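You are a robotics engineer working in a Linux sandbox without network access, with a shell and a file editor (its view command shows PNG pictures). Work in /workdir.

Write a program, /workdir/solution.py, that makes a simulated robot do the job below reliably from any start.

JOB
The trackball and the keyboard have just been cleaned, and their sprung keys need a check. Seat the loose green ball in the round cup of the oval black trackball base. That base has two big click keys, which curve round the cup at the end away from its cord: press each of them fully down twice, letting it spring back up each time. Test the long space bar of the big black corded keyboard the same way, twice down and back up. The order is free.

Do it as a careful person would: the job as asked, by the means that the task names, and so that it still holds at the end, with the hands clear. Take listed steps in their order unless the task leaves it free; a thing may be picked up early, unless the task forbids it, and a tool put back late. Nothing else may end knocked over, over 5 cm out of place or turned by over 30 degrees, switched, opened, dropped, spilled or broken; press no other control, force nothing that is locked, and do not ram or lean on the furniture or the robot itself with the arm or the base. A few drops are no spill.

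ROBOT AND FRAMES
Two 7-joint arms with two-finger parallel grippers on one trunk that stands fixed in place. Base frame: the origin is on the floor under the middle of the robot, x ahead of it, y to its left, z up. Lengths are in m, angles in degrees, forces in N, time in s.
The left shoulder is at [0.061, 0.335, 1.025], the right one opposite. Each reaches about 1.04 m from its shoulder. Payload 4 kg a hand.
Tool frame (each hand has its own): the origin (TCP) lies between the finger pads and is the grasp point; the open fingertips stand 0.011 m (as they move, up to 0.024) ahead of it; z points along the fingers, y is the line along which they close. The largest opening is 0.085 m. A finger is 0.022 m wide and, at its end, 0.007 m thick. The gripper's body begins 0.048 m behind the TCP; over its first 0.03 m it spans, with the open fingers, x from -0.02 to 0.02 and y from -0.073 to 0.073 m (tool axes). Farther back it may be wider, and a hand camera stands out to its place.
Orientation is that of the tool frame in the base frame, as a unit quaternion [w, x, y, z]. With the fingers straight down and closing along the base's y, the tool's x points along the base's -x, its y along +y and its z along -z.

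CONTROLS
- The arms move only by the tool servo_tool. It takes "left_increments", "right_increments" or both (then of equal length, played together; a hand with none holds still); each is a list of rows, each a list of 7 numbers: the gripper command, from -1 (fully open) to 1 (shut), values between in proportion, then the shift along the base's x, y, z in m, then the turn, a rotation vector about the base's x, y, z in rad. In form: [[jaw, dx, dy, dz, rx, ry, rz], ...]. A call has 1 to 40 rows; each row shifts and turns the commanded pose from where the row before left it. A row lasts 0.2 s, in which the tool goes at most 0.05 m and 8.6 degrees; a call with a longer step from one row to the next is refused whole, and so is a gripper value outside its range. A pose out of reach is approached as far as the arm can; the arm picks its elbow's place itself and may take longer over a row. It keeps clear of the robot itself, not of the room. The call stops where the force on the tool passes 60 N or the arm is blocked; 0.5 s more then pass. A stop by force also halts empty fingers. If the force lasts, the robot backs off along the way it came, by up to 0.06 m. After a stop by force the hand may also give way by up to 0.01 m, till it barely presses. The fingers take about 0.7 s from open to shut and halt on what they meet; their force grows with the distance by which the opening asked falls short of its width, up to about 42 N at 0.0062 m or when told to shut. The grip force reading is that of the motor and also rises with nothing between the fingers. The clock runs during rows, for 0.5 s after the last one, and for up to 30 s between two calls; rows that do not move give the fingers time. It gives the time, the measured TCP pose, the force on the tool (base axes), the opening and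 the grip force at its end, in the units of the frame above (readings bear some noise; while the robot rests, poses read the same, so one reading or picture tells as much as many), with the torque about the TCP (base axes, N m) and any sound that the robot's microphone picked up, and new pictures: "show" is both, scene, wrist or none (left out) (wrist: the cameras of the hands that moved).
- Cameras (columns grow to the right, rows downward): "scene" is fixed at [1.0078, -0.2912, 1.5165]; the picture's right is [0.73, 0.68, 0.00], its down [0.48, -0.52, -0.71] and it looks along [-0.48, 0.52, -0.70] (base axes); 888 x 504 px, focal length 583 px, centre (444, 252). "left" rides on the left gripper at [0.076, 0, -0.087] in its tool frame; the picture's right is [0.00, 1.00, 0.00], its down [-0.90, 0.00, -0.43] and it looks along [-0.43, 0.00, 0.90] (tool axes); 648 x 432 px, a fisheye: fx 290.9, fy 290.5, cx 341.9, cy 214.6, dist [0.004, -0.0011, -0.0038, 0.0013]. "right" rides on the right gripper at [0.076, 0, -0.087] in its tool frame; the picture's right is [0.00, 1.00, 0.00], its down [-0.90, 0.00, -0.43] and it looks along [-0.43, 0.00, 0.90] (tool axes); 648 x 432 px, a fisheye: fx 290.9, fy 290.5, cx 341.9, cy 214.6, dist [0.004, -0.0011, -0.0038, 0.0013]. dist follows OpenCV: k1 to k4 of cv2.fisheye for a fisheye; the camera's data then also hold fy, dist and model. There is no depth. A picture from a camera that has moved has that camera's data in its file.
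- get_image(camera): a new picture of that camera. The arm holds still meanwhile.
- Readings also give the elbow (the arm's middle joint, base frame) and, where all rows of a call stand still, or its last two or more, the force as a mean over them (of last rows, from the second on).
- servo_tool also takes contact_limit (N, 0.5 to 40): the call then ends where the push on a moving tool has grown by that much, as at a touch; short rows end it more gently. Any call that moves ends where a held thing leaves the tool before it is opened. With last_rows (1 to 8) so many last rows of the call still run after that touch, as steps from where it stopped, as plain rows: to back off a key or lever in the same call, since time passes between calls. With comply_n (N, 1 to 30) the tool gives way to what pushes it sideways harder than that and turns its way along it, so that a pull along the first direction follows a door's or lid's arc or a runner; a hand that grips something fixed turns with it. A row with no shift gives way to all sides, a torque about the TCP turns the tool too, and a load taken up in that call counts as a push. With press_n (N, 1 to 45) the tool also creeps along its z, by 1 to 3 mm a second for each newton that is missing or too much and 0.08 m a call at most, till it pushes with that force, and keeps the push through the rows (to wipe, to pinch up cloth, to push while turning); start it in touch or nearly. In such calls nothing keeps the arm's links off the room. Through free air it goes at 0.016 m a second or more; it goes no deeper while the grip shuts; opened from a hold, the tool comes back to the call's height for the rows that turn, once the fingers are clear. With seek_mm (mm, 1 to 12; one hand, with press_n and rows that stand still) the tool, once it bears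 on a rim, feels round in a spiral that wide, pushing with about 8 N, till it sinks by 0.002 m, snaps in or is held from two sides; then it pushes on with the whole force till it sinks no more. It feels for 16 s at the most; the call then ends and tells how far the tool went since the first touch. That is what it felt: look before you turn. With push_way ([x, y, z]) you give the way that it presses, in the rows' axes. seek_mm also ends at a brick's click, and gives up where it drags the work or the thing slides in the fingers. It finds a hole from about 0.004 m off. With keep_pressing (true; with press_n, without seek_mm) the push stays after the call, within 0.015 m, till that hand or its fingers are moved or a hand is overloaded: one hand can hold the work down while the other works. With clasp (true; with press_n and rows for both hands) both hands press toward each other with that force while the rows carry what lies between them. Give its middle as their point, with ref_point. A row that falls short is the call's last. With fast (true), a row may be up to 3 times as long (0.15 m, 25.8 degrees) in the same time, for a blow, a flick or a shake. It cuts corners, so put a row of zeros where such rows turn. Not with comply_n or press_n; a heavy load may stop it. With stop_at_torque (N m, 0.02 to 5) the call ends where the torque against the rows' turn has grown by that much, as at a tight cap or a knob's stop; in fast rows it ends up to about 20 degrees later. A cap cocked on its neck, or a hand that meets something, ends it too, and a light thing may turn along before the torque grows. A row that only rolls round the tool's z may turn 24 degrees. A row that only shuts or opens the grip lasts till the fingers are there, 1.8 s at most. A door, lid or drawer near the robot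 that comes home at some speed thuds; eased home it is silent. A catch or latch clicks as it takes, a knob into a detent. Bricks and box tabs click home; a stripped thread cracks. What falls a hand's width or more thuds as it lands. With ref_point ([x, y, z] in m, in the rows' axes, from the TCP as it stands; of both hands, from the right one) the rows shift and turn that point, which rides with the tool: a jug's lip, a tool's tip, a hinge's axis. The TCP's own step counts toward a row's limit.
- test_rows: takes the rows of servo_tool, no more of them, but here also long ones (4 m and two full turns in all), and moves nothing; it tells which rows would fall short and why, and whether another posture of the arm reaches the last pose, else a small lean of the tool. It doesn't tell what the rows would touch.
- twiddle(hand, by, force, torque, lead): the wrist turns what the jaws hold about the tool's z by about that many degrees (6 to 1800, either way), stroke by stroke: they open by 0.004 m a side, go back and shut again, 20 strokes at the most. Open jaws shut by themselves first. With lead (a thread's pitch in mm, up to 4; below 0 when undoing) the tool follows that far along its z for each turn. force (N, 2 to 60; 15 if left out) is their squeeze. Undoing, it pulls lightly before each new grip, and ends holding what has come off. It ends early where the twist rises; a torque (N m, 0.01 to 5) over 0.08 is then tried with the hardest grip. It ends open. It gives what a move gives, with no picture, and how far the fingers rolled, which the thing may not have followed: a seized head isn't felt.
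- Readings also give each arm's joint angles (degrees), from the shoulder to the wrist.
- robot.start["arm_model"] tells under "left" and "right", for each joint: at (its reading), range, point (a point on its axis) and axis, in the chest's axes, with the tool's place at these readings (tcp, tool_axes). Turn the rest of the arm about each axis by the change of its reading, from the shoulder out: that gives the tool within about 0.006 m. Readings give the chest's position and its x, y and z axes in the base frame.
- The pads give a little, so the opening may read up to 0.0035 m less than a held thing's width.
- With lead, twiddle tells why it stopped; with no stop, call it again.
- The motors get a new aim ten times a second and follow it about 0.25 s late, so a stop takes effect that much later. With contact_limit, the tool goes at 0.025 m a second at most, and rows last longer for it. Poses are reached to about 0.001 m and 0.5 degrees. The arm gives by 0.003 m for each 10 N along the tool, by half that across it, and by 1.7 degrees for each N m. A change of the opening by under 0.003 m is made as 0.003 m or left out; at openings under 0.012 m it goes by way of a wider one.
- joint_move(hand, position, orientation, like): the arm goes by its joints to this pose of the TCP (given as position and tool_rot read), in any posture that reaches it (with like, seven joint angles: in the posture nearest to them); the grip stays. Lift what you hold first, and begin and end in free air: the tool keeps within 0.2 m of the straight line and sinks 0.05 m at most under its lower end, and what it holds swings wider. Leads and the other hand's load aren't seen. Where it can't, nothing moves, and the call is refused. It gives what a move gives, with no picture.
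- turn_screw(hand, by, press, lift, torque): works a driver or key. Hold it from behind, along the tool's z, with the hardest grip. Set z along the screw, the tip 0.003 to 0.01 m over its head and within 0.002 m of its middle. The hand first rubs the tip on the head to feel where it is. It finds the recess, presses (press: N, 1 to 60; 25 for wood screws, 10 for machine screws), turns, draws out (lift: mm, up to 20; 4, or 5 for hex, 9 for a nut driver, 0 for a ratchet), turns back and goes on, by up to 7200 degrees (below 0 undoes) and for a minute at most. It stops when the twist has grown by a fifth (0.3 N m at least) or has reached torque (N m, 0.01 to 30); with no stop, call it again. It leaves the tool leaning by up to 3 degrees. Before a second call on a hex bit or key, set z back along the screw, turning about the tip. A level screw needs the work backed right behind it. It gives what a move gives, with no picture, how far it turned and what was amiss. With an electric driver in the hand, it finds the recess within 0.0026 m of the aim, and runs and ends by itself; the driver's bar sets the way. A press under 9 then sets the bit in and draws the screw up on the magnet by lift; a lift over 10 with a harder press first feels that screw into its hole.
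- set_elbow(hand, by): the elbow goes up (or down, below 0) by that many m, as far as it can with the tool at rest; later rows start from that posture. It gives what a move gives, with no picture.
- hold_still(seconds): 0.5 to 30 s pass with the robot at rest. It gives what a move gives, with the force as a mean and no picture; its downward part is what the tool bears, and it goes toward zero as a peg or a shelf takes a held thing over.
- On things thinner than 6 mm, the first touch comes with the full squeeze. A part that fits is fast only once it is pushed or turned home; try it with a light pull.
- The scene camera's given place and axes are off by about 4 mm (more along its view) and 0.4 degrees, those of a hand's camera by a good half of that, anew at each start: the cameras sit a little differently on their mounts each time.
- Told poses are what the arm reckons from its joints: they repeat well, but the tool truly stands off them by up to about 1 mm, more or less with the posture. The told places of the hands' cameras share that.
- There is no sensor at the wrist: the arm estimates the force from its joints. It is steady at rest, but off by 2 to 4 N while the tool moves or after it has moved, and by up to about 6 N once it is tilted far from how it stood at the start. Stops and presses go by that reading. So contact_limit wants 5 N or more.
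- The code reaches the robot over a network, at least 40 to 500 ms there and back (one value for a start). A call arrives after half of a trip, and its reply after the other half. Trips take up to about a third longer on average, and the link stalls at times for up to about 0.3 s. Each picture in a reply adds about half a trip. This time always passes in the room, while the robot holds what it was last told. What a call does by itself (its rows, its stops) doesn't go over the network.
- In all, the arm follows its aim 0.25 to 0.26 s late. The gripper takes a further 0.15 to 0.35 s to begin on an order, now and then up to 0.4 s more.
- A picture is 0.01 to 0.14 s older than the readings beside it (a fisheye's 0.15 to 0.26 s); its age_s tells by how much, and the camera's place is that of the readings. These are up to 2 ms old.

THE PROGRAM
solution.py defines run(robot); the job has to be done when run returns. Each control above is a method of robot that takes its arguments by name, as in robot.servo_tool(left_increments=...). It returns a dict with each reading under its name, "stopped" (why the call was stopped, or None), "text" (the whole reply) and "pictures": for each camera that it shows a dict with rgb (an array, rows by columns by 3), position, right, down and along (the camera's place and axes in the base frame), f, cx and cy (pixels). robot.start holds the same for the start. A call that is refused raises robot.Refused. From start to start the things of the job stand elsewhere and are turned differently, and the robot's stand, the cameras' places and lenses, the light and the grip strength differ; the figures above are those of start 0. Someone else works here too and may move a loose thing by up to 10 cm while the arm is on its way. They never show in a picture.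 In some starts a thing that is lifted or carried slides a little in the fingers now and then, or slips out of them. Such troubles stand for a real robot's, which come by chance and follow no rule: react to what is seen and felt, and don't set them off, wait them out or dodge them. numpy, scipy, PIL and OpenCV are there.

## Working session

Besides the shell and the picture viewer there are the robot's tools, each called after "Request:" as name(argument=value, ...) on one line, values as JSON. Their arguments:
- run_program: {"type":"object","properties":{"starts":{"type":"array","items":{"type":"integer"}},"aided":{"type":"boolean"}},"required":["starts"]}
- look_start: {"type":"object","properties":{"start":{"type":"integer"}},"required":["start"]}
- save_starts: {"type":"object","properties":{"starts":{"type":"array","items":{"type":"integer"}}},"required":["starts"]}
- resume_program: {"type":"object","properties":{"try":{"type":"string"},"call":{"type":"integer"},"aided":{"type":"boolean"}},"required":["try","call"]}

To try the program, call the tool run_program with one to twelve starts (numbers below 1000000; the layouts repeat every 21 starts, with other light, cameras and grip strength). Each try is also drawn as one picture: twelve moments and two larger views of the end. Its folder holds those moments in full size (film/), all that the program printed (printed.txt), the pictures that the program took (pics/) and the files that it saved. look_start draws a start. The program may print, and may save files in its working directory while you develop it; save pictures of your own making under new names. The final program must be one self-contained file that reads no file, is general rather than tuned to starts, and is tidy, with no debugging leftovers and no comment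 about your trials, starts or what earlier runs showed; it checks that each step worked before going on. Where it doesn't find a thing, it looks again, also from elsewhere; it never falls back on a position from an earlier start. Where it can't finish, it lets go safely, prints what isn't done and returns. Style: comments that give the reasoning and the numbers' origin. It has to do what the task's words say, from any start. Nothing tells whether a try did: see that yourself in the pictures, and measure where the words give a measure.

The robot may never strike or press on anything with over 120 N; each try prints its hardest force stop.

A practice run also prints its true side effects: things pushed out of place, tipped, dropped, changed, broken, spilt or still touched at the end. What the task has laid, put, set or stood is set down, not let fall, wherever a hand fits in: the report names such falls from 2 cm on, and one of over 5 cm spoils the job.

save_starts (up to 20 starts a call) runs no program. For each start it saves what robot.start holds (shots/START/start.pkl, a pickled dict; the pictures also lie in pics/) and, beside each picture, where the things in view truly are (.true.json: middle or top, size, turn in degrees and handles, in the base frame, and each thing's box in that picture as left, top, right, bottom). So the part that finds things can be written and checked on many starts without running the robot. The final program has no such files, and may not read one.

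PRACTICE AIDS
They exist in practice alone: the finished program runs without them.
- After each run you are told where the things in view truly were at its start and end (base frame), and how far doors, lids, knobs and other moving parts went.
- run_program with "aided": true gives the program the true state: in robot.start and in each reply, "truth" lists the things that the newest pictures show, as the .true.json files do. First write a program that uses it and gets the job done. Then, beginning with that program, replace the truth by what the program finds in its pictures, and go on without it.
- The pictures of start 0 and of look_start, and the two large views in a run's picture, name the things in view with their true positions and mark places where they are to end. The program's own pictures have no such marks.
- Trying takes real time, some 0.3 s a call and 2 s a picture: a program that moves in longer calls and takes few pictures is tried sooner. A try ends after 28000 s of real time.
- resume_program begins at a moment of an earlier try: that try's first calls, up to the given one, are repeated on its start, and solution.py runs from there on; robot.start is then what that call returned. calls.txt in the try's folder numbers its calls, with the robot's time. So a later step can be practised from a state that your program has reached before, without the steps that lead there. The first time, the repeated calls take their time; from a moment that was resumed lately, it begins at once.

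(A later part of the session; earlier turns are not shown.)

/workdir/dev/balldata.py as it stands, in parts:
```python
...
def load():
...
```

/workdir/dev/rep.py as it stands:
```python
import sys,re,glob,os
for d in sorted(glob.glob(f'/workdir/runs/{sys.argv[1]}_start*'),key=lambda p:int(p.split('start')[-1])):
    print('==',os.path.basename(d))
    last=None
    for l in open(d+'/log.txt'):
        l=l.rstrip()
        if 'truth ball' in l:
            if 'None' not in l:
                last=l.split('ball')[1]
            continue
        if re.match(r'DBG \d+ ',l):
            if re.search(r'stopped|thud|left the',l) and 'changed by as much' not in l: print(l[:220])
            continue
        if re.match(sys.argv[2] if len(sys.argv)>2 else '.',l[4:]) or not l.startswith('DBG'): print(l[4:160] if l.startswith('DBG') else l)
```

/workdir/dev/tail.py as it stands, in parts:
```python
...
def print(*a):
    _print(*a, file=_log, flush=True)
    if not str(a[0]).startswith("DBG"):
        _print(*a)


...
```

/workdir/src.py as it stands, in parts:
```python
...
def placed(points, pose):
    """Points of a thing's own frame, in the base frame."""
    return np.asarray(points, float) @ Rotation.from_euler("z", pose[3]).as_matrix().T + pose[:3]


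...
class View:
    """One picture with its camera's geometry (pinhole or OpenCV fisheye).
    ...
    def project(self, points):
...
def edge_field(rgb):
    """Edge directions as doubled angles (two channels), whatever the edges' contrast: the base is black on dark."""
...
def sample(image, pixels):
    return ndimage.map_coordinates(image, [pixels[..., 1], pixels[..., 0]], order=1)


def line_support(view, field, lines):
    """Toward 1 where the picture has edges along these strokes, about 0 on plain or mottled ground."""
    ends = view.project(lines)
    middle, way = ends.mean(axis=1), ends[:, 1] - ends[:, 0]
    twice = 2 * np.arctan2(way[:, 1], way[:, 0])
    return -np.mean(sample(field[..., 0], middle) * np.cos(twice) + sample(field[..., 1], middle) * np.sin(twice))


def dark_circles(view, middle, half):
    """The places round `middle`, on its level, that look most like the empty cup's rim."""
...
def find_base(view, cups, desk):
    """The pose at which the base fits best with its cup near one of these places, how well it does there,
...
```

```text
truly, at the start (base frame, m): trackball ball middle [0.376, 0.48, 0.791], turned -175.0 degrees; trackball cup top [0.923, 0.101, 0.775], turned -45.0 degrees; right click key middle [0.913, 0.056, 0.783], slid to -0.0 (shut 0.0, open 0.001); left click key middle [0.877, 0.102, 0.783], slid to -0.0 (shut 0.0, open 0.001); space key middle [0.522, 0.36, 0.788], slid to -0.0 (shut 0.0, open 0.004); letter x key middle [0.495, 0.416, 0.789], slid to -0.0 (shut 0.0, open 0.004); alt key middle [0.473, 0.412, 0.788], slid to -0.0 (shut 0.0, open 0.004); letter c key middle [0.508, 0.402, 0.789], slid to -0.0 (shut 0.0, open 0.004); letter z key middle [0.482, 0.43, 0.789], slid to -0.0 (shut 0.0, open 0.004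); letter d key middle [0.515, 0.422, 0.79], slid to -0.0 (shut 0.0, open 0.004); letter s key middle [0.502, 0.436, 0.79], slid to -0.0 (shut 0.0, open 0.004); system key middle [0.457, 0.429, 0.788], slid to -0.0 (shut 0.0, open 0.004); letter v key middle [0.521, 0.388, 0.789], slid to -0.0 (shut 0.0, open 0.004); letter f key middle [0.529, 0.408, 0.79], slid to -0.0 (shut 0.0, open 0.004); letter a key middle [0.489, 0.45, 0.79], slid to -0.0 (shut 0.0, open 0.004); letter e key middle [0.526, 0.439, 0.791], slid to -0.0 (shut 0.0, open 0.004)
truly, at the end (base frame, m): trackball ball middle [0.921, 0.101, 0.802], turned 172.0 degrees; trackball cup top [0.922, 0.102, 0.775], turned -45.0 degrees; right click key middle [0.911, 0.057, 0.783], slid to -0.0 (shut 0.0, open 0.001); left click key middle [0.875, 0.103, 0.783], slid to -0.0 (shut 0.0, open 0.001); space key middle [0.522, 0.36, 0.788], slid to -0.0 (shut 0.0, open 0.004); control key middle [0.44, 0.446, 0.788], slid to -0.0 (shut 0.0, open 0.004); shift key middle [0.461, 0.452, 0.789], slid to -0.0 (shut 0.0, open 0.004); system key middle [0.457, 0.429, 0.788], slid to -0.0 (shut 0.0, open 0.004); caps key middle [0.471, 0.469, 0.79], slid to -0.0 (shut 0.0, open 0.004); tab key middle [0.483, 0.484, 0.791], slid to -0.0 (shut 0.0, open 0.004); backtick key middle [0.494, 0.5, 0.792], slid to -0.0 (shut 0.0, open 0.004); letter a key middle [0.489, 0.45, 0.79], slid to -0.0 (shut 0.0, open 0.004); letter z key middle [0.482, 0.43, 0.789], slid to -0.0 (shut 0.0, open 0.004); alt key middle [0.473, 0.412, 0.788], slid to -0.0 (shut 0.0, open 0.004); letter q key middle [0.5, 0.467, 0.791], slid to -0.0 (shut 0.0, open 0.004); one key middle [0.507, 0.487, 0.792], slid to -0.0 (shut 0.0, open 0.004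)
truly, parts that move: right click key slides from 0 (shut) to 1 (open) mm: -0 at the start, -0 to -0 on the way, -0 at the end; left click key slides from 0 (shut) to 1 (open) mm: -0 at the start, -0 to -0 on the way, -0 at the end; space key slides from 0 (shut) to 4 (open) mm: -0 at the start, -0 to -0 on the way, -0 at the end; letter x key slides from 0 (shut) to 4 (open) mm: -0 at the start, -0 to -0 on the way, -0 at the end; alt key slides from 0 (shut) to 4 (open) mm: -0 at the start, -0 to -0 on the way, -0 at the end; letter c key slides from 0 (shut) to 4 (open) mm: -0 at the start, -0 to -0 on the way, -0 at the end; letter z key slides from 0 (shut) to 4 (open) mm: -0 at the start, -0 to -0 on the way, -0 at the end; letter d key slides from 0 (shut) to 4 (open) mm: -0 at the start, -0 to -0 on the way, -0 at the end
done: space bar pressed twice
done: left click key pressed twice
done: right click key pressed twice
done: ball seated
done: hands clear

start 21: the program ran to its end; ended at 137 s after 64 calls; force stops 0; side effects: none; picture: runs/018_start21/film.png
truly, at the start (base frame, m): trackball ball middle [0.436, 0.323, 0.791], turned 97.0 degrees; trackball cup top [0.888, 0.137, 0.775], turned -45.0 degrees; right click key middle [0.877, 0.091, 0.783], slid to -0.0 (shut 0.0, open 0.001); left click key middle [0.841, 0.138, 0.783], slid to -0.0 (shut 0.0, open 0.001); space key middle [0.487, 0.395, 0.788], slid to -0.0 (shut 0.0, open 0.004); alt key middle [0.438, 0.447, 0.788], slid to -0.0 (shut 0.0, open 0.004); system key middle [0.421, 0.464, 0.788], slid to -0.0 (shut 0.0, open 0.004); letter x key middle [0.46, 0.451, 0.789], slid to -0.0 (shut 0.0, open 0.004); letter z key middle [0.447, 0.465, 0.789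], slid to -0.0 (shut 0.0, open 0.004); letter c key middle [0.473, 0.438, 0.789], slid to -0.0 (shut 0.0, open 0.004); letter v key middle [0.486, 0.424, 0.789], slid to -0.0 (shut 0.0, open 0.004); control key middle [0.405, 0.481, 0.788], slid to -0.0 (shut 0.0, open 0.004); letter s key middle [0.467, 0.471, 0.79], slid to -0.0 (shut 0.0, open 0.004); letter d key middle [0.48, 0.458, 0.79], slid to -0.0 (shut 0.0, open 0.004); shift key middle [0.425, 0.488, 0.789], slid to -0.0 (shut 0.0, open 0.004); letter a key middle [0.454, 0.485, 0.79], slid to -0.0 (shut 0.0, open 0.004)
truly, at the end (base frame, m): trackball ball middle [0.888, 0.138, 0.802], turned 73.0 degrees; trackball cup top [0.888, 0.137, 0.775], turned -45.0 degrees; right click key middle [0.878, 0.092, 0.783], slid to -0.0 (shut 0.0, open 0.001); left click key middle [0.842, 0.138, 0.783], slid to -0.0 (shut 0.0, open 0.001); space key middle [0.487, 0.395, 0.788], slid to -0.0 (shut 0.0, open 0.004); control key middle [0.405, 0.481, 0.788], slid to -0.0 (shut 0.0, open 0.004); shift key middle [0.425, 0.488, 0.789], slid to -0.0 (shut 0.0, open 0.004); system key middle [0.421, 0.464, 0.788], slid to -0.0 (shut 0.0, open 0.004); caps key middle [0.436, 0.504, 0.79], slid to -0.0 (shut 0.0, open 0.004); alt key middle [0.438, 0.447, 0.788], slid to -0.0 (shut 0.0, open 0.004); tab key middle [0.448, 0.519, 0.791], slid to -0.0 (shut 0.0, open 0.004); letter z key middle [0.447, 0.465, 0.789], slid to -0.0 (shut 0.0, open 0.004); letter a key middle [0.454, 0.485, 0.79], slid to -0.0 (shut 0.0, open 0.004); backtick key middle [0.459, 0.536, 0.792], slid to -0.0 (shut 0.0, open 0.004); letter q key middle [0.465, 0.502, 0.791], slid to -0.0 (shut 0.0, open 0.004); letter x key middle [0.46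, 0.451, 0.789], slid to -0.0 (shut 0.0, open 0.004)
truly, parts that move: right click key slides from 0 (shut) to 1 (open) mm: -0 at the start, -0 to -0 on the way, -0 at the end; left click key slides from 0 (shut) to 1 (open) mm: -0 at the start, -0 to -0 on the way, -0 at the end; space key slides from 0 (shut) to 4 (open) mm: -0 at the start, -0 to -0 on the way, -0 at the end; alt key slides from 0 (shut) to 4 (open) mm: -0 at the start, -0 to -0 on the way, -0 at the end; system key slides from 0 (shut) to 4 (open) mm: -0 at the start, -0 to -0 on the way, -0 at the end; letter x key slides from 0 (shut) to 4 (open) mm: -0 at the start, -0 to -0 on the way, -0 at the end; letter z key slides from 0 (shut) to 4 (open) mm: -0 at the start, -0 to -0 on the way, -0 at the end; letter c key slides from 0 (shut) to 4 (open) mm: -0 at the start, -0 to -0 on the way, -0 at the end
done: space bar pressed twice
done: left click key pressed twice
done: right click key pressed twice
done: ball seated
done: hands clear

start 22: the program ran to its end; ended at 152 s after 71 calls; force stops 0; side effects: none; picture: runs/018_start22/film.png
truly, at the start (base frame, m): trackball ball middle [0.47, 0.304, 0.791], turned 76.0 degrees; trackball cup top [0.888, 0.136, 0.775], turned -45.0 degrees; right click key middle [0.878, 0.091, 0.783], slid to -0.0 (shut 0.0, open 0.001); left click key middle [0.842, 0.137, 0.783], slid to -0.0 (shut 0.0, open 0.001); space key middle [0.487, 0.395, 0.788], slid to -0.0 (shut 0.0, open 0.004); comma key middle [0.539, 0.368, 0.789], slid to -0.0 (shut 0.0, open 0.004); second alt key middle [0.536, 0.343, 0.788], slid to -0.0 (shut 0.0, open 0.004); dot key middle [0.552, 0.354, 0.789], slid to -0.0 (shut 0.0, open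 0.004); letter m key middle [0.525, 0.382, 0.789], slid to -0.0 (shut 0.0, open 0.004); letter l key middle [0.559, 0.375, 0.79], slid to -0.0 (shut 0.0, open 0.004); letter k key middle [0.546, 0.388, 0.79], slid to -0.0 (shut 0.0, open 0.004); slash key middle [0.565, 0.341, 0.789], slid to -0.0 (shut 0.0, open 0.004); letter n key middle [0.512, 0.396, 0.789], slid to -0.0 (shut 0.0, open 0.004); semicolon key middle [0.572, 0.361, 0.79], slid to -0.0 (shut 0.0, open 0.004); letter j key middle [0.533, 0.402, 0.79], slid to -0.0 (shut 0.0, open 0.004); function key middle [0.553, 0.326, 0.788], slid to -0.0 (shut 0.0, open 0.004)
truly, at the end (base frame, m): trackball ball middle [0.887, 0.137, 0.802], turned 37.0 degrees; trackball cup top [0.888, 0.136, 0.775], turned -45.0 degrees; right click key middle [0.878, 0.091, 0.783], slid to -0.0 (shut 0.0, open 0.001); left click key middle [0.842, 0.137, 0.783], slid to -0.0 (shut 0.0, open 0.001); space key middle [0.487, 0.395, 0.788], slid to -0.0 (shut 0.0, open 0.004); control key middle [0.405, 0.481, 0.788], slid to -0.0 (shut 0.0, open 0.004); shift key middle [0.426, 0.487, 0.789], slid to -0.0 (shut 0.0, open 0.004); system key middle [0.421, 0.464, 0.788], slid to -0.0 (shut 0.0, open 0.004); caps key middle [0.436, 0.504, 0.79], slid to -0.0 (shut 0.0, open 0.004); alt key middle [0.438, 0.447, 0.788], slid to -0.0 (shut 0.0, open 0.004); tab key middle [0.448, 0.519, 0.791], slid to -0.0 (shut 0.0, open 0.004); letter z key middle [0.447, 0.465, 0.789], slid to -0.0 (shut 0.0, open 0.004); letter a key middle [0.454, 0.485, 0.79], slid to -0.0 (shut 0.0, open 0.004); backtick key middle [0.459, 0.536, 0.792], slid to -0.0 (shut 0.0, open 0.004); letter q key middle [0.465, 0.502, 0.791], slid to -0.0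 (shut 0.0, open 0.004); letter x key middle [0.46, 0.451, 0.789], slid to -0.0 (shut 0.0, open 0.004)
truly, parts that move: right click key slides from 0 (shut) to 1 (open) mm: -0 at the start, -0 to -0 on the way, -0 at the end; left click key slides from 0 (shut) to 1 (open) mm: -0 at the start, -0 to -0 on the way, -0 at the end; space key slides from 0 (shut) to 4 (open) mm: -0 at the start, -0 to -0 on the way, -0 at the end; comma key slides from 0 (shut) to 4 (open) mm: -0 at the start, -0 to -0 on the way, -0 at the end; second alt key slides from 0 (shut) to 4 (open) mm: -0 at the start, -0 to -0 on the way, -0 at the end; dot key slides from 0 (shut) to 4 (open) mm: -0 at the start, -0 to -0 on the way, -0 at the end; letter m key slides from 0 (shut) to 4 (open) mm: -0 at the start, -0 to -0 on the way, -0 at the end; letter l key slides from 0 (shut) to 4 (open) mm: -0 at the start, -0 to -0 on the way, -0 at the end
done: space bar pressed twice
done: left click key pressed twice
done: right click key pressed twice
done: ball seated
done: hands clear

start 23: the program ran to its end; ended at 152 s after 66 calls; force stops 0; side effects: none; picture: runs/018_start23/film.png
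truly, at the start (base frame, m): trackball ball middle [0.467, 0.372, 0.791], turned 92.0 degrees; trackball cup top [0.959, 0.136, 0.775], turned -45.0 degrees; right click key middle [0.948, 0.091, 0.783], slid to -0.0 (shut 0.0, open 0.001); left click key middle [0.912, 0.137, 0.783], slid to -0.0 (shut 0.0, open 0.001); space key middle [0.558, 0.395, 0.788], slid to -0.0 (shut 0.0, open 0.004); alt key middle [0.509, 0.447, 0.788], slid to -0.0 (shut 0.0, open 0.004); system key middle [0.492, 0.464, 0.788], slid to -0.0 (shut 0.0, open 0.004); control key middle [0.476, 0.481, 0.788], slid to -0.0 (shut 0.0, open 0.004); letter x key middle [0.531, 0.451, 0.789], slid to -0.0 (shut 0.0, open 0.004); letter c key middle [0.544, 0.437, 0.789], slid to -0.0 (shut 0.0, open 0.004); letter z key middle [0.517, 0.465, 0.789], slid to -0.0 (shut 0.0, open 0.004); letter v key middle [0.557, 0.424, 0.789], slid to -0.0 (shut 0.0, open 0.004); letter b key middle [0.57, 0.41, 0.789], slid to -0.0 (shut 0.0, open 0.004); shift key middle [0.496, 0.487, 0.789], slid to -0.0 (shut 0.0, open 0.004); letter n key middle [0.583, 0.396, 0.789], slid to -0.0 (shut 0.0, open 0.004); letter d key middle [0.551, 0.457, 0.79], slid to -0.0 (shut 0.0, open 0.004)
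truly, at the end (base frame, m): trackball ball middle [0.959, 0.136, 0.802], turned 66.0 degrees; trackball cup top [0.958, 0.136, 0.775], turned -45.0 degrees; right click key middle [0.947, 0.091, 0.783], slid to -0.0 (shut 0.0, open 0.001); left click key middle [0.911, 0.137, 0.783], slid to -0.0 (shut 0.0, open 0.001); space key middle [0.558, 0.395, 0.788], slid to -0.0 (shut 0.0, open 0.004); control key middle [0.476, 0.481, 0.788], slid to -0.0 (shut 0.0, open 0.004); system key middle [0.492, 0.464, 0.788], slid to -0.0 (shut 0.0, open 0.004); shift key middle [0.496, 0.487, 0.789], slid to -0.0 (shut 0.0, open 0.004); caps key middle [0.507, 0.504, 0.79], slid to -0.0 (shut 0.0, open 0.004); alt key middle [0.509, 0.447, 0.788], slid to -0.0 (shut 0.0, open 0.004); letter z key middle [0.517, 0.465, 0.789], slid to -0.0 (shut 0.0, open 0.004); tab key middle [0.519, 0.519, 0.791], slid to -0.0 (shut 0.0, open 0.004); letter a key middle [0.525, 0.485, 0.79], slid to -0.0 (shut 0.0, open 0.004); letter x key middle [0.531, 0.451, 0.789], slid to -0.0 (shut 0.0, open 0.004); backtick key middle [0.53, 0.536, 0.792], slid to -0.0 (shut 0.0, open 0.004); letter q key middle [0.535, 0.502, 0.791], slid to -0.0 (shut 0.0, open 0.004)
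truly, parts that move: right click key slides from 0 (shut) to 1 (open) mm: -0 at the start, -0 to -0 on the way, -0 at the end; left click key slides from 0 (shut) to 1 (open) mm: -0 at the start, -0 to -0 on the way, -0 at the end; space key slides from 0 (shut) to 4 (open) mm: -0 at the start, -0 to -0 on the way, -0 at the end; alt key slides from 0 (shut) to 4 (open) mm: -0 at the start, -0 to -0 on the way, -0 at the end; system key slides from 0 (shut) to 4 (open) mm: -0 at the start, -0 to -0 on the way, -0 at the end; control key slides from 0 (shut) to 4 (open) mm: -0 at the start, -0 to -0 on the way, -0 at the end; letter x key slides from 0 (shut) to 4 (open) mm: -0 at the start, -0 to -0 on the way, -0 at the end; letter c key slides from 0 (shut) to 4 (open) mm: -0 at the start, -0 to -0 on the way, -0 at the end
done: space bar pressed twice
done: left click key pressed twice
done: right click key pressed twice
done: ball seated
done: hands clear

start 24: the program ran to its end; ended at 135 s after 64 calls; force stops 0; side effects: none; picture: runs/018_start24/film.png
truly, at the start (base frame, m): trackball ball middle [0.51, 0.327, 0.791], turned -50.0 degrees; trackball cup top [0.923, 0.172, 0.775], turned -45.0 degrees; right click key middle [0.913, 0.127, 0.783], slid to -0.0 (shut 0.0, open 0.001); left click key middle [0.877, 0.173, 0.783], slid to -0.0 (shut 0.0, open 0.001); space key middle [0.522, 0.43, 0.788], slid to -0.0 (shut 0.0, open 0.004); letter n key middle [0.548, 0.431, 0.789], slid to -0.0 (shut 0.0, open 0.004); letter m key middle [0.561, 0.418, 0.789], slid to -0.0 (shut 0.0, open 0.004); letter b key middle [0.534, 0.445, 0.789], slid to -0.0 (shut 0.0, open 0.004); second alt key middle [0.571, 0.379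, 0.788], slid to -0.0 (shut 0.0, open 0.004); comma key middle [0.574, 0.404, 0.789], slid to -0.0 (shut 0.0, open 0.004); letter v key middle [0.521, 0.459, 0.789], slid to -0.0 (shut 0.0, open 0.004); letter j key middle [0.568, 0.438, 0.79], slid to -0.0 (shut 0.0, open 0.004); letter h key middle [0.555, 0.452, 0.79], slid to -0.0 (shut 0.0, open 0.004); dot key middle [0.587, 0.39, 0.789], slid to -0.0 (shut 0.0, open 0.004); letter k key middle [0.581, 0.424, 0.79], slid to -0.0 (shut 0.0, open 0.004); letter g key middle [0.542, 0.465, 0.79], slid to -0.0 (shut 0.0, open 0.004)
truly, at the end (base frame, m): trackball ball middle [0.922, 0.172, 0.802], turned -84.0 degrees; trackball cup top [0.923, 0.172, 0.775], turned -45.0 degrees; right click key middle [0.913, 0.127, 0.783], slid to -0.0 (shut 0.0, open 0.001); left click key middle [0.877, 0.173, 0.783], slid to -0.0 (shut 0.0, open 0.001); space key middle [0.522, 0.43, 0.788], slid to -0.0 (shut 0.0, open 0.004); control key middle [0.44, 0.517, 0.788], slid to -0.0 (shut 0.0, open 0.004); system key middle [0.457, 0.5, 0.788], slid to -0.0 (shut 0.0, open 0.004); shift key middle [0.461, 0.523, 0.789], slid to -0.0 (shut 0.0, open 0.004); alt key middle [0.473, 0.482, 0.788], slid to -0.0 (shut 0.0, open 0.004); caps key middle [0.471, 0.54, 0.79], slid to -0.0 (shut 0.0, open 0.004); letter z key middle [0.482, 0.501, 0.789], slid to -0.0 (shut 0.0, open 0.004); letter a key middle [0.489, 0.521, 0.79], slid to -0.0 (shut 0.0, open 0.004); tab key middle [0.483, 0.555, 0.791], slid to -0.0 (shut 0.0, open 0.004); letter x key middle [0.495, 0.487, 0.789], slid to -0.0 (shut 0.0, open 0.004); letter s key middle [0.502, 0.507, 0.79], slid to -0.0 (shut 0.0, open 0.004); letter q key middle [0.5, 0.537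, 0.791], slid to -0.0 (shut 0.0, open 0.004)
truly, parts that move: right click key slides from 0 (shut) to 1 (open) mm: -0 at the start, -0 to -0 on the way, -0 at the end; left click key slides from 0 (shut) to 1 (open) mm: -0 at the start, -0 to -0 on the way, -0 at the end; space key slides from 0 (shut) to 4 (open) mm: -0 at the start, -0 to -0 on the way, -0 at the end; letter n key slides from 0 (shut) to 4 (open) mm: -0 at the start, -0 to -0 on the way, -0 at the end; letter m key slides from 0 (shut) to 4 (open) mm: -0 at the start, -0 to -0 on the way, -0 at the end; letter b key slides from 0 (shut) to 4 (open) mm: -0 at the start, -0 to -0 on the way, -0 at the end; second alt key slides from 0 (shut) to 4 (open) mm: -0 at the start, -0 to -0 on the way, -0 at the end; comma key slides from 0 (shut) to 4 (open) mm: -0 at the start, -0 to -0 on the way, -0 at the end
done: space bar pressed twice
done: left click key pressed twice
done: right click key pressed twice
done: ball seated
done: hands clear

start 25: the program ran to its end; ended at 143 s after 68 calls; force stops 0; side effects: none; picture: runs/018_start25/film.png
truly, at the start (base frame, m): trackball ball middle [0.325, 0.499, 0.791], turned 124.0 degrees; trackball cup top [0.888, 0.136, 0.775], turned -45.0 degrees; right click key middle [0.878, 0.091, 0.783], slid to -0.0 (shut 0.0, open 0.001); left click key middle [0.842, 0.137, 0.783], slid to -0.0 (shut 0.0, open 0.001); space key middle [0.487, 0.395, 0.788], slid to -0.0 (shut 0.0, open 0.004); f-two key middle [0.516, 0.511, 0.793], slid to -0.0 (shut 0.0, open 0.004); f-one key middle [0.502, 0.524, 0.793], slid to -0.0 (shut 0.0, open 0.004); f-three key middle [0.529, 0.497, 0.793], slid to -0.0 (shut 0.0, open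 0.004); f-four key middle [0.542, 0.483, 0.793], slid to -0.0 (shut 0.0, open 0.004); escape key middle [0.476, 0.552, 0.793], slid to -0.0 (shut 0.0, open 0.004); three key middle [0.498, 0.494, 0.792], slid to -0.0 (shut 0.0, open 0.004); two key middle [0.485, 0.508, 0.792], slid to -0.0 (shut 0.0, open 0.004); four key middle [0.511, 0.48, 0.792], slid to -0.0 (shut 0.0, open 0.004); one key middle [0.472, 0.522, 0.792], slid to -0.0 (shut 0.0, open 0.004); five key middle [0.524, 0.466, 0.792], slid to -0.0 (shut 0.0, open 0.004); f-five key middle [0.561, 0.462, 0.793], slid to -0.0 (shut 0.0, open 0.004)
truly, at the end (base frame, m): trackball ball middle [0.887, 0.137, 0.802], turned 81.0 degrees; trackball cup top [0.888, 0.136, 0.775], turned -45.0 degrees; right click key middle [0.878, 0.091, 0.783], slid to -0.0 (shut 0.0, open 0.001); left click key middle [0.842, 0.137, 0.783], slid to -0.0 (shut 0.0, open 0.001); space key middle [0.487, 0.395, 0.788], slid to -0.0 (shut 0.0, open 0.004); control key middle [0.405, 0.481, 0.788], slid to -0.0 (shut 0.0, open 0.004); shift key middle [0.426, 0.487, 0.789], slid to -0.0 (shut 0.0, open 0.004); system key middle [0.421, 0.464, 0.788], slid to -0.0 (shut 0.0, open 0.004); caps key middle [0.436, 0.504, 0.79], slid to -0.0 (shut 0.0, open 0.004); alt key middle [0.438, 0.447, 0.788], slid to -0.0 (shut 0.0, open 0.004); tab key middle [0.448, 0.519, 0.791], slid to -0.0 (shut 0.0, open 0.004); letter z key middle [0.447, 0.465, 0.789], slid to -0.0 (shut 0.0, open 0.004); letter a key middle [0.454, 0.485, 0.79], slid to -0.0 (shut 0.0, open 0.004); backtick key middle [0.459, 0.536, 0.792], slid to -0.0 (shut 0.0, open 0.004); letter q key middle [0.465, 0.502, 0.791], slid to -0.0 (shut 0.0, open 0.004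); letter x key middle [0.46, 0.451, 0.789], slid to -0.0 (shut 0.0, open 0.004)
truly, parts that move: right click key slides from 0 (shut) to 1 (open) mm: -0 at the start, -0 to -0 on the way, -0 at the end; left click key slides from 0 (shut) to 1 (open) mm: -0 at the start, -0 to -0 on the way, -0 at the end; space key slides from 0 (shut) to 4 (open) mm: -0 at the start, -0 to -0 on the way, -0 at the end; f-two key slides from 0 (shut) to 4 (open) mm: -0 at the start, -0 to -0 on the way, -0 at the end; f-one key slides from 0 (shut) to 4 (open) mm: -0 at the start, -0 to -0 on the way, -0 at the end; f-three key slides from 0 (shut) to 4 (open) mm: -0 at the start, -0 to -0 on the way, -0 at the end; f-four key slides from 0 (shut) to 4 (open) mm: -0 at the start, -0 to -0 on the way, -0 at the end; escape key slides from 0 (shut) to 4 (open) mm: -0 at the start, -0 to -0 on the way, -0 at the end
done: space bar pressed twice
done: left click key pressed twice
done: right click key pressed twice
done: ball seated
done: hands clear

start 26: the program ran to its end; ended at 148 s after 64 calls; force stops 0; side effects: none; picture: runs/018_start26/film.png
truly, at the start (base frame, m): trackball ball middle [0.484, 0.281, 0.791], turned -170.0 degrees; trackball cup top [0.888, 0.136, 0.775], turned -45.0 degrees; right click key middle [0.878, 0.091, 0.783], slid to -0.0 (shut 0.0, open 0.001); left click key middle [0.842, 0.137, 0.783], slid to -0.0 (shut 0.0, open 0.001); space key middle [0.487, 0.395, 0.788], slid to -0.0 (shut 0.0, open 0.004); alt key middle [0.438, 0.447, 0.788], slid to -0.0 (shut 0.0, open 0.004); letter v key middle [0.486, 0.424, 0.789], slid to -0.0 (shut 0.0, open 0.004); letter c key middle [0.473, 0.437, 0.789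], slid to -0.0 (shut 0.0, open 0.004); letter b key middle [0.499, 0.41, 0.789], slid to -0.0 (shut 0.0, open 0.004); letter x key middle [0.46, 0.451, 0.789], slid to -0.0 (shut 0.0, open 0.004); letter n key middle [0.512, 0.396, 0.789], slid to -0.0 (shut 0.0, open 0.004); system key middle [0.421, 0.464, 0.788], slid to -0.0 (shut 0.0, open 0.004); letter z key middle [0.447, 0.465, 0.789], slid to -0.0 (shut 0.0, open 0.004); letter m key middle [0.525, 0.382, 0.789], slid to -0.0 (shut 0.0, open 0.004); letter f key middle [0.493, 0.444, 0.79], slid to -0.0 (shut 0.0, open 0.004); letter g key middle [0.507, 0.43, 0.79], slid to -0.0 (shut 0.0, open 0.004)
truly, at the end (base frame, m): trackball ball middle [0.886, 0.138, 0.802], turned 162.0 degrees; trackball cup top [0.887, 0.137, 0.775], turned -45.0 degrees; right click key middle [0.876, 0.092, 0.783], slid to -0.0 (shut 0.0, open 0.001); left click key middle [0.84, 0.138, 0.783], slid to -0.0 (shut 0.0, open 0.001); space key middle [0.487, 0.395, 0.788], slid to -0.0 (shut 0.0, open 0.004); control key middle [0.405, 0.481, 0.788], slid to -0.0 (shut 0.0, open 0.004); system key middle [0.421, 0.464, 0.788], slid to -0.0 (shut 0.0, open 0.004); shift key middle [0.425, 0.487, 0.789], slid to -0.0 (shut 0.0, open 0.004); caps key middle [0.436, 0.504, 0.79], slid to -0.0 (shut 0.0, open 0.004); alt key middle [0.438, 0.447, 0.788], slid to -0.0 (shut 0.0, open 0.004); letter z key middle [0.447, 0.465, 0.789], slid to -0.0 (shut 0.0, open 0.004); tab key middle [0.448, 0.519, 0.791], slid to -0.0 (shut 0.0, open 0.004); letter a key middle [0.454, 0.485, 0.79], slid to -0.0 (shut 0.0, open 0.004); letter q key middle [0.465, 0.502, 0.791], slid to -0.0 (shut 0.0, open 0.004); letter x key middle [0.46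, 0.451, 0.789], slid to -0.0 (shut 0.0, open 0.004); backtick key middle [0.459, 0.536, 0.792], slid to -0.0 (shut 0.0, open 0.004)
truly, parts that move: right click key slides from 0 (shut) to 1 (open) mm: -0 at the start, -0 to -0 on the way, -0 at the end; left click key slides from 0 (shut) to 1 (open) mm: -0 at the start, -0 to -0 on the way, -0 at the end; space key slides from 0 (shut) to 4 (open) mm: -0 at the start, -0 to -0 on the way, -0 at the end; alt key slides from 0 (shut) to 4 (open) mm: -0 at the start, -0 to -0 on the way, -0 at the end; letter v key slides from 0 (shut) to 4 (open) mm: -0 at the start, -0 to -0 on the way, -0 at the end; letter c key slides from 0 (shut) to 4 (open) mm: -0 at the start, -0 to -0 on the way, -0 at the end; letter b key slides from 0 (shut) to 4 (open) mm: -0 at the start, -0 to -0 on the way, -0 at the end; letter x key slides from 0 (shut) to 4 (open) mm: -0 at the start, -0 to -0 on the way, -0 at the end
done: space bar pressed twice
done: left click key pressed twice
done: right click key pressed twice
done: ball seated
done: hands clear

start 27: the program ran to its end; ended at 148 s after 65 calls; force stops 0; side effects: none; picture: runs/018_start27/film.png
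truly, at the start (base frame, m): trackball ball middle [0.492, -0.135, 0.791], turned 124.0 degrees; trackball cup top [0.674, -0.531, 0.775], turned -90.0 degrees; right click key middle [0.635, -0.556, 0.783], slid to -0.0 (shut 0.0, open 0.001); left click key middle [0.642, -0.498, 0.783], slid to -0.0 (shut 0.0, open 0.001); space key middle [0.574, -0.065, 0.788], slid to -0.0 (shut 0.0, open 0.004); second alt key middle [0.572, -0.137, 0.788], slid to -0.0 (shut 0.0, open 0.004); letter m key middle [0.592, -0.101, 0.789], slid to -0.0 (shut 0.0, open 0.004); comma key middle [0.591, -0.12, 0.789], slid to -0.0 (shut 0.0, open 0.004); letter n key middle [0.592, -0.082, 0.789], slid to -0.0 (shut 0.0, open 0.004); dot key middle [0.591, -0.139, 0.789], slid to -0.0 (shut 0.0, open 0.004); letter b key middle [0.593, -0.063, 0.789], slid to -0.0 (shut 0.0, open 0.004); function key middle [0.571, -0.16, 0.788], slid to -0.0 (shut 0.0, open 0.004); letter k key middle [0.611, -0.111, 0.79], slid to -0.0 (shut 0.0, open 0.004); letter j key middle [0.611, -0.092, 0.79], slid to -0.0 (shut 0.0, open 0.004); letter l key middle [0.61, -0.13, 0.79], slid to -0.0 (shut 0.0, open 0.004); letter h key middle [0.612, -0.073, 0.79], slid to -0.0 (shut 0.0, open 0.004)
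truly, at the end (base frame, m): trackball ball middle [0.673, -0.531, 0.802], turned 81.0 degrees; trackball cup top [0.674, -0.531, 0.775], turned -90.0 degrees; right click key middle [0.635, -0.556, 0.783], slid to -0.0 (shut 0.0, open 0.001); left click key middle [0.642, -0.498, 0.783], slid to -0.0 (shut 0.0, open 0.001); space key middle [0.574, -0.065, 0.788], slid to -0.0 (shut 0.0, open 0.004); memory key middle [0.428, 0.504, 0.721], slid to -0.0 (shut 0.0, open 0.001); preset four key middle [0.428, 0.519, 0.721], slid to -0.0 (shut 0.0, open 0.001); preset three key middle [0.428, 0.535, 0.721], slid to -0.0 (shut 0.0, open 0.001); wrist rest middle [0.533, -0.516, 0.769], turned -97.0 degrees; preset two key middle [0.428, 0.55, 0.721], slid to -0.0 (shut 0.0, open 0.001); preset one key middle [0.428, 0.566, 0.721], slid to -0.0 (shut 0.0, open 0.001); desk down key middle [0.428, 0.581, 0.721], slid to -0.0 (shut 0.0, open 0.001); desk up key middle [0.428, 0.597, 0.721], slid to -0.0 (shut 0.0, open 0.001); silver laptop lid middle [0.096, -0.782, 0.877], turned to 106.0 degrees (shut 0.0, open 125.0); keypad enter key middle [0.576, -0.353, 0.788], slid to -0.0 (shut 0.0, open 0.004); keypad dot key middle [0.566, -0.334, 0.788], slid to -0.0 (shut 0.0, open 0.004)
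truly, parts that move: right click key slides from 0 (shut) to 1 (open) mm: -0 at the start, -0 to -0 on the way, -0 at the end; left click key slides from 0 (shut) to 1 (open) mm: -0 at the start, -0 to -0 on the way, -0 at the end; space key slides from 0 (shut) to 4 (open) mm: -0 at the start, -0 to -0 on the way, -0 at the end; second alt key slides from 0 (shut) to 4 (open) mm: -0 at the start, -0 to -0 on the way, -0 at the end; letter m key slides from 0 (shut) to 4 (open) mm: -0 at the start, -0 to -0 on the way, -0 at the end; comma key slides from 0 (shut) to 4 (open) mm: -0 at the start, -0 to -0 on the way, -0 at the end; letter n key slides from 0 (shut) to 4 (open) mm: -0 at the start, -0 to -0 on the way, -0 at the end; dot key slides from 0 (shut) to 4 (open) mm: -0 at the start, -0 to -0 on the way, -0 at the end
done: space bar pressed twice
done: left click key pressed twice
done: right click key pressed twice
done: ball seated
done: hands clear

start 35: the program ran to its end; ended at 142 s after 65 calls; force stops 0; side effects: none; picture: runs/018_start35/film.png
truly, at the start (base frame, m): trackball ball middle [0.382, 0.447, 0.791], turned -129.0 degrees; trackball cup top [0.923, 0.172, 0.775], turned -45.0 degrees; right click key middle [0.913, 0.127, 0.783], slid to -0.0 (shut 0.0, open 0.001); left click key middle [0.877, 0.173, 0.783], slid to -0.0 (shut 0.0, open 0.001); space key middle [0.522, 0.43, 0.788], slid to -0.0 (shut 0.0, open 0.004); alt key middle [0.473, 0.482, 0.788], slid to -0.0 (shut 0.0, open 0.004); letter c key middle [0.508, 0.473, 0.789], slid to -0.0 (shut 0.0, open 0.004); letter v key middle [0.521, 0.459, 0.789], slid to -0.0 (shut 0.0, open 0.004); letter x key middle [0.495, 0.487, 0.789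], slid to -0.0 (shut 0.0, open 0.004); letter b key middle [0.535, 0.445, 0.789], slid to -0.0 (shut 0.0, open 0.004); letter z key middle [0.482, 0.5, 0.789], slid to -0.0 (shut 0.0, open 0.004); letter f key middle [0.529, 0.479, 0.79], slid to -0.0 (shut 0.0, open 0.004); system key middle [0.457, 0.499, 0.788], slid to -0.0 (shut 0.0, open 0.004); letter d key middle [0.516, 0.493, 0.79], slid to -0.0 (shut 0.0, open 0.004); letter n key middle [0.548, 0.431, 0.789], slid to -0.0 (shut 0.0, open 0.004); letter g key middle [0.542, 0.465, 0.79], slid to -0.0 (shut 0.0, open 0.004)
truly, at the end (base frame, m): trackball ball middle [0.923, 0.171, 0.802], turned -161.0 degrees; trackball cup top [0.923, 0.172, 0.775], turned -45.0 degrees; right click key middle [0.913, 0.127, 0.783], slid to -0.0 (shut 0.0, open 0.001); left click key middle [0.877, 0.173, 0.783], slid to -0.0 (shut 0.0, open 0.001); space key middle [0.522, 0.43, 0.788], slid to -0.0 (shut 0.0, open 0.004); control key middle [0.44, 0.517, 0.788], slid to -0.0 (shut 0.0, open 0.004); system key middle [0.457, 0.499, 0.788], slid to -0.0 (shut 0.0, open 0.004); shift key middle [0.461, 0.523, 0.789], slid to -0.0 (shut 0.0, open 0.004); alt key middle [0.473, 0.482, 0.788], slid to -0.0 (shut 0.0, open 0.004); caps key middle [0.471, 0.539, 0.79], slid to -0.0 (shut 0.0, open 0.004); letter z key middle [0.482, 0.5, 0.789], slid to -0.0 (shut 0.0, open 0.004); letter a key middle [0.489, 0.52, 0.79], slid to -0.0 (shut 0.0, open 0.004); tab key middle [0.484, 0.554, 0.791], slid to -0.0 (shut 0.0, open 0.004); letter x key middle [0.495, 0.487, 0.789], slid to -0.0 (shut 0.0, open 0.004); letter s key middle [0.503, 0.507, 0.79], slid to -0.0 (shut 0.0, open 0.004); letter q key middle [0.5, 0.537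, 0.791], slid to -0.0 (shut 0.0, open 0.004)
truly, parts that move: right click key slides from 0 (shut) to 1 (open) mm: -0 at the start, -0 to -0 on the way, -0 at the end; left click key slides from 0 (shut) to 1 (open) mm: -0 at the start, -0 to -0 on the way, -0 at the end; space key slides from 0 (shut) to 4 (open) mm: -0 at the start, -0 to -0 on the way, -0 at the end; alt key slides from 0 (shut) to 4 (open) mm: -0 at the start, -0 to -0 on the way, -0 at the end; letter c key slides from 0 (shut) to 4 (open) mm: -0 at the start, -0 to -0 on the way, -0 at the end; letter v key slides from 0 (shut) to 4 (open) mm: -0 at the start, -0 to -0 on the way, -0 at the end; letter x key slides from 0 (shut) to 4 (open) mm: -0 at the start, -0 to -0 on the way, -0 at the end; letter b key slides from 0 (shut) to 4 (open) mm: -0 at the start, -0 to -0 on the way, -0 at the end
done: space bar pressed twice
done: left click key pressed twice
done: right click key pressed twice
done: ball seated
done: hands clear
```

```bash
cd /workdir && python3 dev/rep.py 018 'lost|ball|set down' | grep -v "^done" | cut -c1-200; grep -h "DBG press" runs/018_*/log.txt | awk '{print $3,$4,$5}' | sort | uniq -c; for d in runs/018_*; do echo $d $(grep "DBG press" $d/log.txt | awk '{print gsub(/click/,"")}' | tr '\n' ' '); done
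```

```text
== 018_start14
ball [0.3821 0.448  0.7909] [0.3822 0.4482 0.7909]
set down [0.9206 0.1726 0.8245]
== 018_start15
ball [0.4111 0.3585 0.7915] [0.4113 0.3584 0.7915]
set down [0.883  0.1384 0.8194]
== 018_start17
ball [0.373  0.5863 0.7912] [0.3734 0.5858 0.7912]
set down [0.8847 0.1388 0.8195]
== 018_start19
ball [0.3756 0.4803 0.791 ] [0.3754 0.4798 0.791 ]
set down [0.9185 0.1028 0.8219]
== 018_start21
ball [0.4365 0.3238 0.7907] [0.4365 0.3239 0.7907]
set down [0.8851 0.1385 0.8192]
== 018_start22
ball [0.4696 0.3047 0.791 ] [0.4698 0.3043 0.791 ]
set down [0.8835 0.1381 0.8196]
== 018_start23
ball [0.4685 0.3712 0.7914] [0.4686 0.3711 0.7914]
set down [0.955 0.137 0.822]
== 018_start24
ball [0.512  0.3265 0.7916] [0.5123 0.3261 0.7916]
set down [0.9197 0.1709 0.82  ]
== 018_start25
ball [0.326  0.5008 0.7909] [0.3262 0.5007 0.7909]
set down [0.8844 0.1368 0.8196]
== 018_start26
ball [0.4838 0.2818 0.7912] [0.4838 0.2821 0.7912]
set down [0.8849 0.1372 0.8196]
== 018_start27
ball [ 0.4911 -0.1355  0.791 ] [ 0.4918 -0.1358  0.791 ]
set down [ 0.6749 -0.5318  0.8161]
== 018_start35
ball [0.3817 0.4478 0.7912] [0.382  0.4479 0.7912]
set down [0.9171 0.1731 0.8193]
      1 None None True
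     67 None click True
      5 None click, click
runs/018_start14 1 1 1 2 1 1
runs/018_start15 1 1 1 1 1 1
runs/018_start17 1 1 1 1 1 1
runs/018_start19 1 1 2 1 1 1
runs/018_start21 1 1 1 1 1 1
runs/018_start22 1 1 0 1 1 1 1
runs/018_start23 1 1 1 1 1 1
runs/018_start24 1 1 1 1 1 1
runs/018_start25 1 1 1 1 1 1
runs/018_start26 1 1 1 1 1 2
runs/018_start27 1 1 1 1 1 1
runs/018_start35 1 1 2 2 1 1
```

```bash
cd /workdir && grep -v truth runs/018_start22/log.txt | sed -n '24,48p' | cut -c1-170; echo; grep -v "None$" runs/018_start14/log.txt | sed -n '/^DBG ball/,$p' | cut -c1-200 | sed -n '18,42p'; grep -v truth runs/018_start35/log.txt | head -12 | cut -c1-170
```

```text
done: space bar pressed twice
DBG 20 servo 51.9 l [0.4848 0.3929 0.8734] 0.0 [1.1, -0.3, -1.0] [-18  29 -14 104   9  48  47]  
DBG 21 servo 54.8 l [0.8333 0.1529 0.9079] 0.0 [0.5, -0.2, 0.7] [12 60 -2 38  2 59  0]  
DBG 23 get_image {'camera': 'left'} None 
DBG base [0.8868 0.1368 0.7635 0.6906] 0.2891875739862519 0.5790830817802727
DBG 24 servo 57.8 l [0.8265 0.1392 0.8648] 0.0 [-1.2, 1.8, 2.7] [13 64 -2 35  2 62 -1]  
DBG 25 servo 59.3 l [0.8253 0.1394 0.8273] 0.0 [2.0, -2.2, 1.5] [13 66 -2 38  2 57 -1]  
DBG 26 servo 65.5 l [0.8258 0.1398 0.8606] 0.0 [0.7, 0.4, 3.1] [13 64 -2 36  2 61 -1]  
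DBG press None None True 3.9
DBG 27 servo 66.3 l [0.8258 0.1395 0.8724] 0.0 [1.5, 1.0, 1.3] [13 64 -2 34  2 63 -1]  
DBG 28 servo 67.2 l [0.8291 0.1508 0.9084] 0.0 [1.1, 2.5, -0.3] [12 59 -2 41  2 58  0]  
DBG 30 get_image {'camera': 'left'} None 
DBG base [0.8876 0.1371 0.7635 0.6613] 0.30483113848726084 0.5910808483853568
DBG 31 servo 70.2 l [0.8223 0.1407 0.8622] 0.0 [0.8, -0.6, 0.8] [13 64 -2 35  2 62 -1]  
DBG 32 servo 71.6 l [0.8222 0.1411 0.824 ] 0.0 [1.5, 0.0, 2.0] [13 66 -2 38  2 57 -1]  
DBG 33 servo 78.1 l [0.8219 0.1411 0.858 ] 0.0 [0.1, -0.9, -0.4] [13 64 -2 36  2 62 -1]  click
DBG press None click True 3.6
DBG 34 servo 79.6 l [0.8225 0.1421 0.8245] 0.0 [2.2, 0.8, 2.3] [13 66 -2 38  2 58 -1]  
DBG 35 servo 85.7 l [0.822  0.1419 0.8587] 0.0 [0.5, 0.1, 0.5] [13 64 -2 36  2 62  0]  click
DBG press None click True 2.9
done: left click key pressed twice
DBG 36 servo 86.7 l [0.8224 0.1415 0.8725] 0.0 [1.8, 1.6, 2.3] [13 64 -2 34  2 64  0]  
DBG 37 servo 87.5 l [0.8297 0.1509 0.908 ] 0.0 [1.1, 1.6, 1.1] [12 59 -2 40  2 59  0]  
DBG 39 get_image {'camera': 'left'} None 
DBG base [0.8872 0.1366 0.7635 0.6747] 0.2973773601738014 0.6082182872612398

DBG base [0.9226 0.1724 0.7634 3.7922] 0.21690577778039516 0.3426785588575221
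DBG 54 servo 122.9 l [0.8205 0.1916 0.8733] 0.0548 [-2.4, 1.7, -1.8] [ 8 53 -4 63  5 34 -2]  
DBG    truth ball [0.823, 0.191, 0.862]
DBG 55 servo 124.0 l [0.8598 0.1838 0.9052] 0.0548 [-1.5, 1.5, -2.6] [ 9 61 -4 38  4 55 -1]  
DBG    truth ball [0.861, 0.183, 0.894]
DBG 57 get_image {'camera': 'left'} None 
DBG    truth ball [0.861, 0.184, 0.894]
DBG base [0.9237 0.1724 0.7634 0.6701] 0.2772800022494447 0.513974762725127
DBG 58 servo 127.7 l [0.9192 0.1738 0.846 ] 0.0548 [-1.2, 0.8, -1.7] [ 9 69 -4 36  4 40 -1]  
DBG    truth ball [0.918, 0.174, 0.832]
DBG 59 servo 128.9 l [0.9188 0.1724 0.8331] 0.0548 [-0.9, 1.3, -1.8] [ 9 70 -4 36  4 40 -1]  
DBG    truth ball [0.917, 0.173, 0.818]
DBG place [0.9192 0.1733 0.8085]
DBG 60 servo 131.2 l [0.9206 0.1726 0.8245] 0.0548 [0.2, 0.5, -1.2] [ 9 70 -4 36  4 38 -1] stopped in row 9 (left hand): the force on the tool changed by as much as was asked; the commanded pose now l
DBG    truth ball [0.919, 0.173, 0.81]
DBG set down [0.9206 0.1726 0.8245]
DBG 61 servo 131.9 l [0.9185 0.1724 0.8262] 0.0548 [-0.3, 0.3, -1.0] [ 9 70 -4 36  4 39 -1]  
DBG    truth ball [0.917, 0.173, 0.812]
DBG 62 servo 133.3 l [0.9185 0.1724 0.8263] 0.0672 [-1.5, 0.5, -1.2] [ 9 70 -4 36  4 39 -1]  
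DBG    truth ball [0.922, 0.171, 0.802]
DBG 63 servo 134.3 l [0.9185 0.1731 0.8735] 0.0672 [-2.1, 1.0, 0.1] [ 9 67 -4 34  4 44 -1]  
DBG    truth ball [0.922, 0.171, 0.802]
DBG 64 servo 135.7 l [0.9186 0.173  0.8731] 0.0852 [-2.1, 1.3, 0.4] [ 9 68 -4 34  4 44 -1]  
DBG    truth ball [0.922, 0.171, 0.802]
DBG 65 servo 136.6 l [0.86   0.1847 0.9053] 0.0852 [-0.8, 2.0, 1.3] [ 9 60 -4 39  4 54 -1]  
DBG spot base [0.9237 0.1699 0.7644 0.6191] 0.38757230948352583
DBG 1 servo 6.2 r [ 0.3137 -0.4826  1.125 ] 0.0852 [-1.1, 0.0, -1.7] [ 10  -5  38  96   3  88 117]  
DBG 2 joint 14.8 l [0.4682 0.4242 1.0616] 0.0852 [-1.1, 0.0, 0.4] [-12  15   2  86   0  79   1]  
DBG survey [ 0.52    0.431   0.7934 -0.8177] [0.9237 0.1699 0.7644 0.6191] [0.3814 0.4428 0.7919]
DBG 3 servo 16.3 l [0.6108 0.4148 0.9671] 0.0852 [-0.2, 0.1, -0.2] [ -5  37   8  68  -5  75 -31]  
DBG 5 get_image {'camera': 'left'} None 
DBG kb [ 0.5234  0.4327  0.7935 -0.8144] 100
DBG 6 servo 21.0 l [0.5543 0.4413 0.9081] 0.0852 [-0.2, -0.9, -0.2] [   4   35   28   87  -18   62 -105]  
DBG 8 get_image {'camera': 'left'} None 
DBG 9 servo 27.3 l [0.5336 0.4619 0.9087] 0.0852 [0.4, 0.1, 0.3] [-26  34 -17  89  11  60  53]  
DBG 11 get_image {'camera': 'left'} None 
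DBG cal [ 0.522   0.4316  0.7938 -0.8152] [-0.0007  0.0009  0.0003 -0.003   0.0015 -0.0005]
```

```bash
cd /workdir && cat > dev/t11.py <<'EOF'
import sys; sys.path.insert(0,'/workdir')
import src as S, cv2, pickle, numpy as np
np.set_printoptions(precision=4,suppress=True,linewidth=200)
pics=pickle.load(open('/workdir/runs/018_start14/pics.pkl','rb'))
ims=[]
for k,c,p in pics:
    if k not in (53,57): continue
    v=S.View(p); desk=0.7634
    cups=S.dark_circles(v,np.array([0.923,0.172,desk+S.RIM_HEIGHT]),0.2)
    print(k,cups[:3],S.find_base(v,cups,desk))
    field=S.edge_field(v.rgb); tone=np.log(cv2.GaussianBlur(v.rgb.max(axis=2),(0,0),0.8)+20)
    im=np.clip(v.rgb*1.8,0,255).astype(np.uint8).copy()
    for yaw in (0.65,0.67,0.69,3.79):
        pose=np.array([0.9226,0.1724,desk,yaw])
        sh=S.sample(tone,v.project(S.placed(S.SHELL,pose)))
        print(yaw,S.line_support(v,field,S.placed(S.BASE_LINES,pose)),np.mean(np.abs(sh-np.median(sh))>0.45),S.line_support(v,field,S.placed(S.SEAMS,pose)))
    ims.append(im)
cv2.imwrite('/workdir/dev/a.png',np.hstack(ims)[:,:,::-1])
EOF
python3 dev/t11.py; grep -h "DBG base" runs/018*/log.txt | awk '{print $(NF-1), $NF}' | sort -k2 -n | head -8
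```

```text
53 [[0.927  0.168  0.7994]
 [0.989  0.346  0.7994]
 [0.723  0.188  0.7994]] (array([0.9266, 0.1697, 0.7634, 3.8006]), np.float64(0.20335935077566944), np.float64(0.3456813810981035))
0.65 0.06953453808036131 0.0 0.10781378086709499
0.67 0.07433929135389117 0.0 0.14921239903157515
0.69 0.0825287402893653 0.0 0.19150470464420963
3.79 0.029652340247389736 0.0 0.17401291626396892
57 [[ 0.925   0.17    0.7994]
 [ 0.775  -0.006   0.7994]
 [ 0.957   0.052   0.7994]] (array([0.9258, 0.1695, 0.7634, 0.6572]), np.float64(0.22467548045139057), np.float64(0.5358463911816594))
0.65 0.07440924162896394 0.021505376344086023 0.15758573439704707
0.67 0.12810774545873063 0.0 0.34129749365861256
0.69 0.1485587068294949 0.0 0.3906973532924084
3.79 0.0946900368751348 0.053763440860215055 0.2227115188899588
0.14263418022244678 0.26066781271034956
0.21690577778039516 0.3426785588575221
0.24377078310078765 0.47489597520970506
0.22828967192945226 0.47984510830118704
0.25650907674168 0.4842949688425881
0.2783274674765018 0.496389381497875
0.25729896148289033 0.5038948534129225
0.2879765923095522 0.5116364254131638
```

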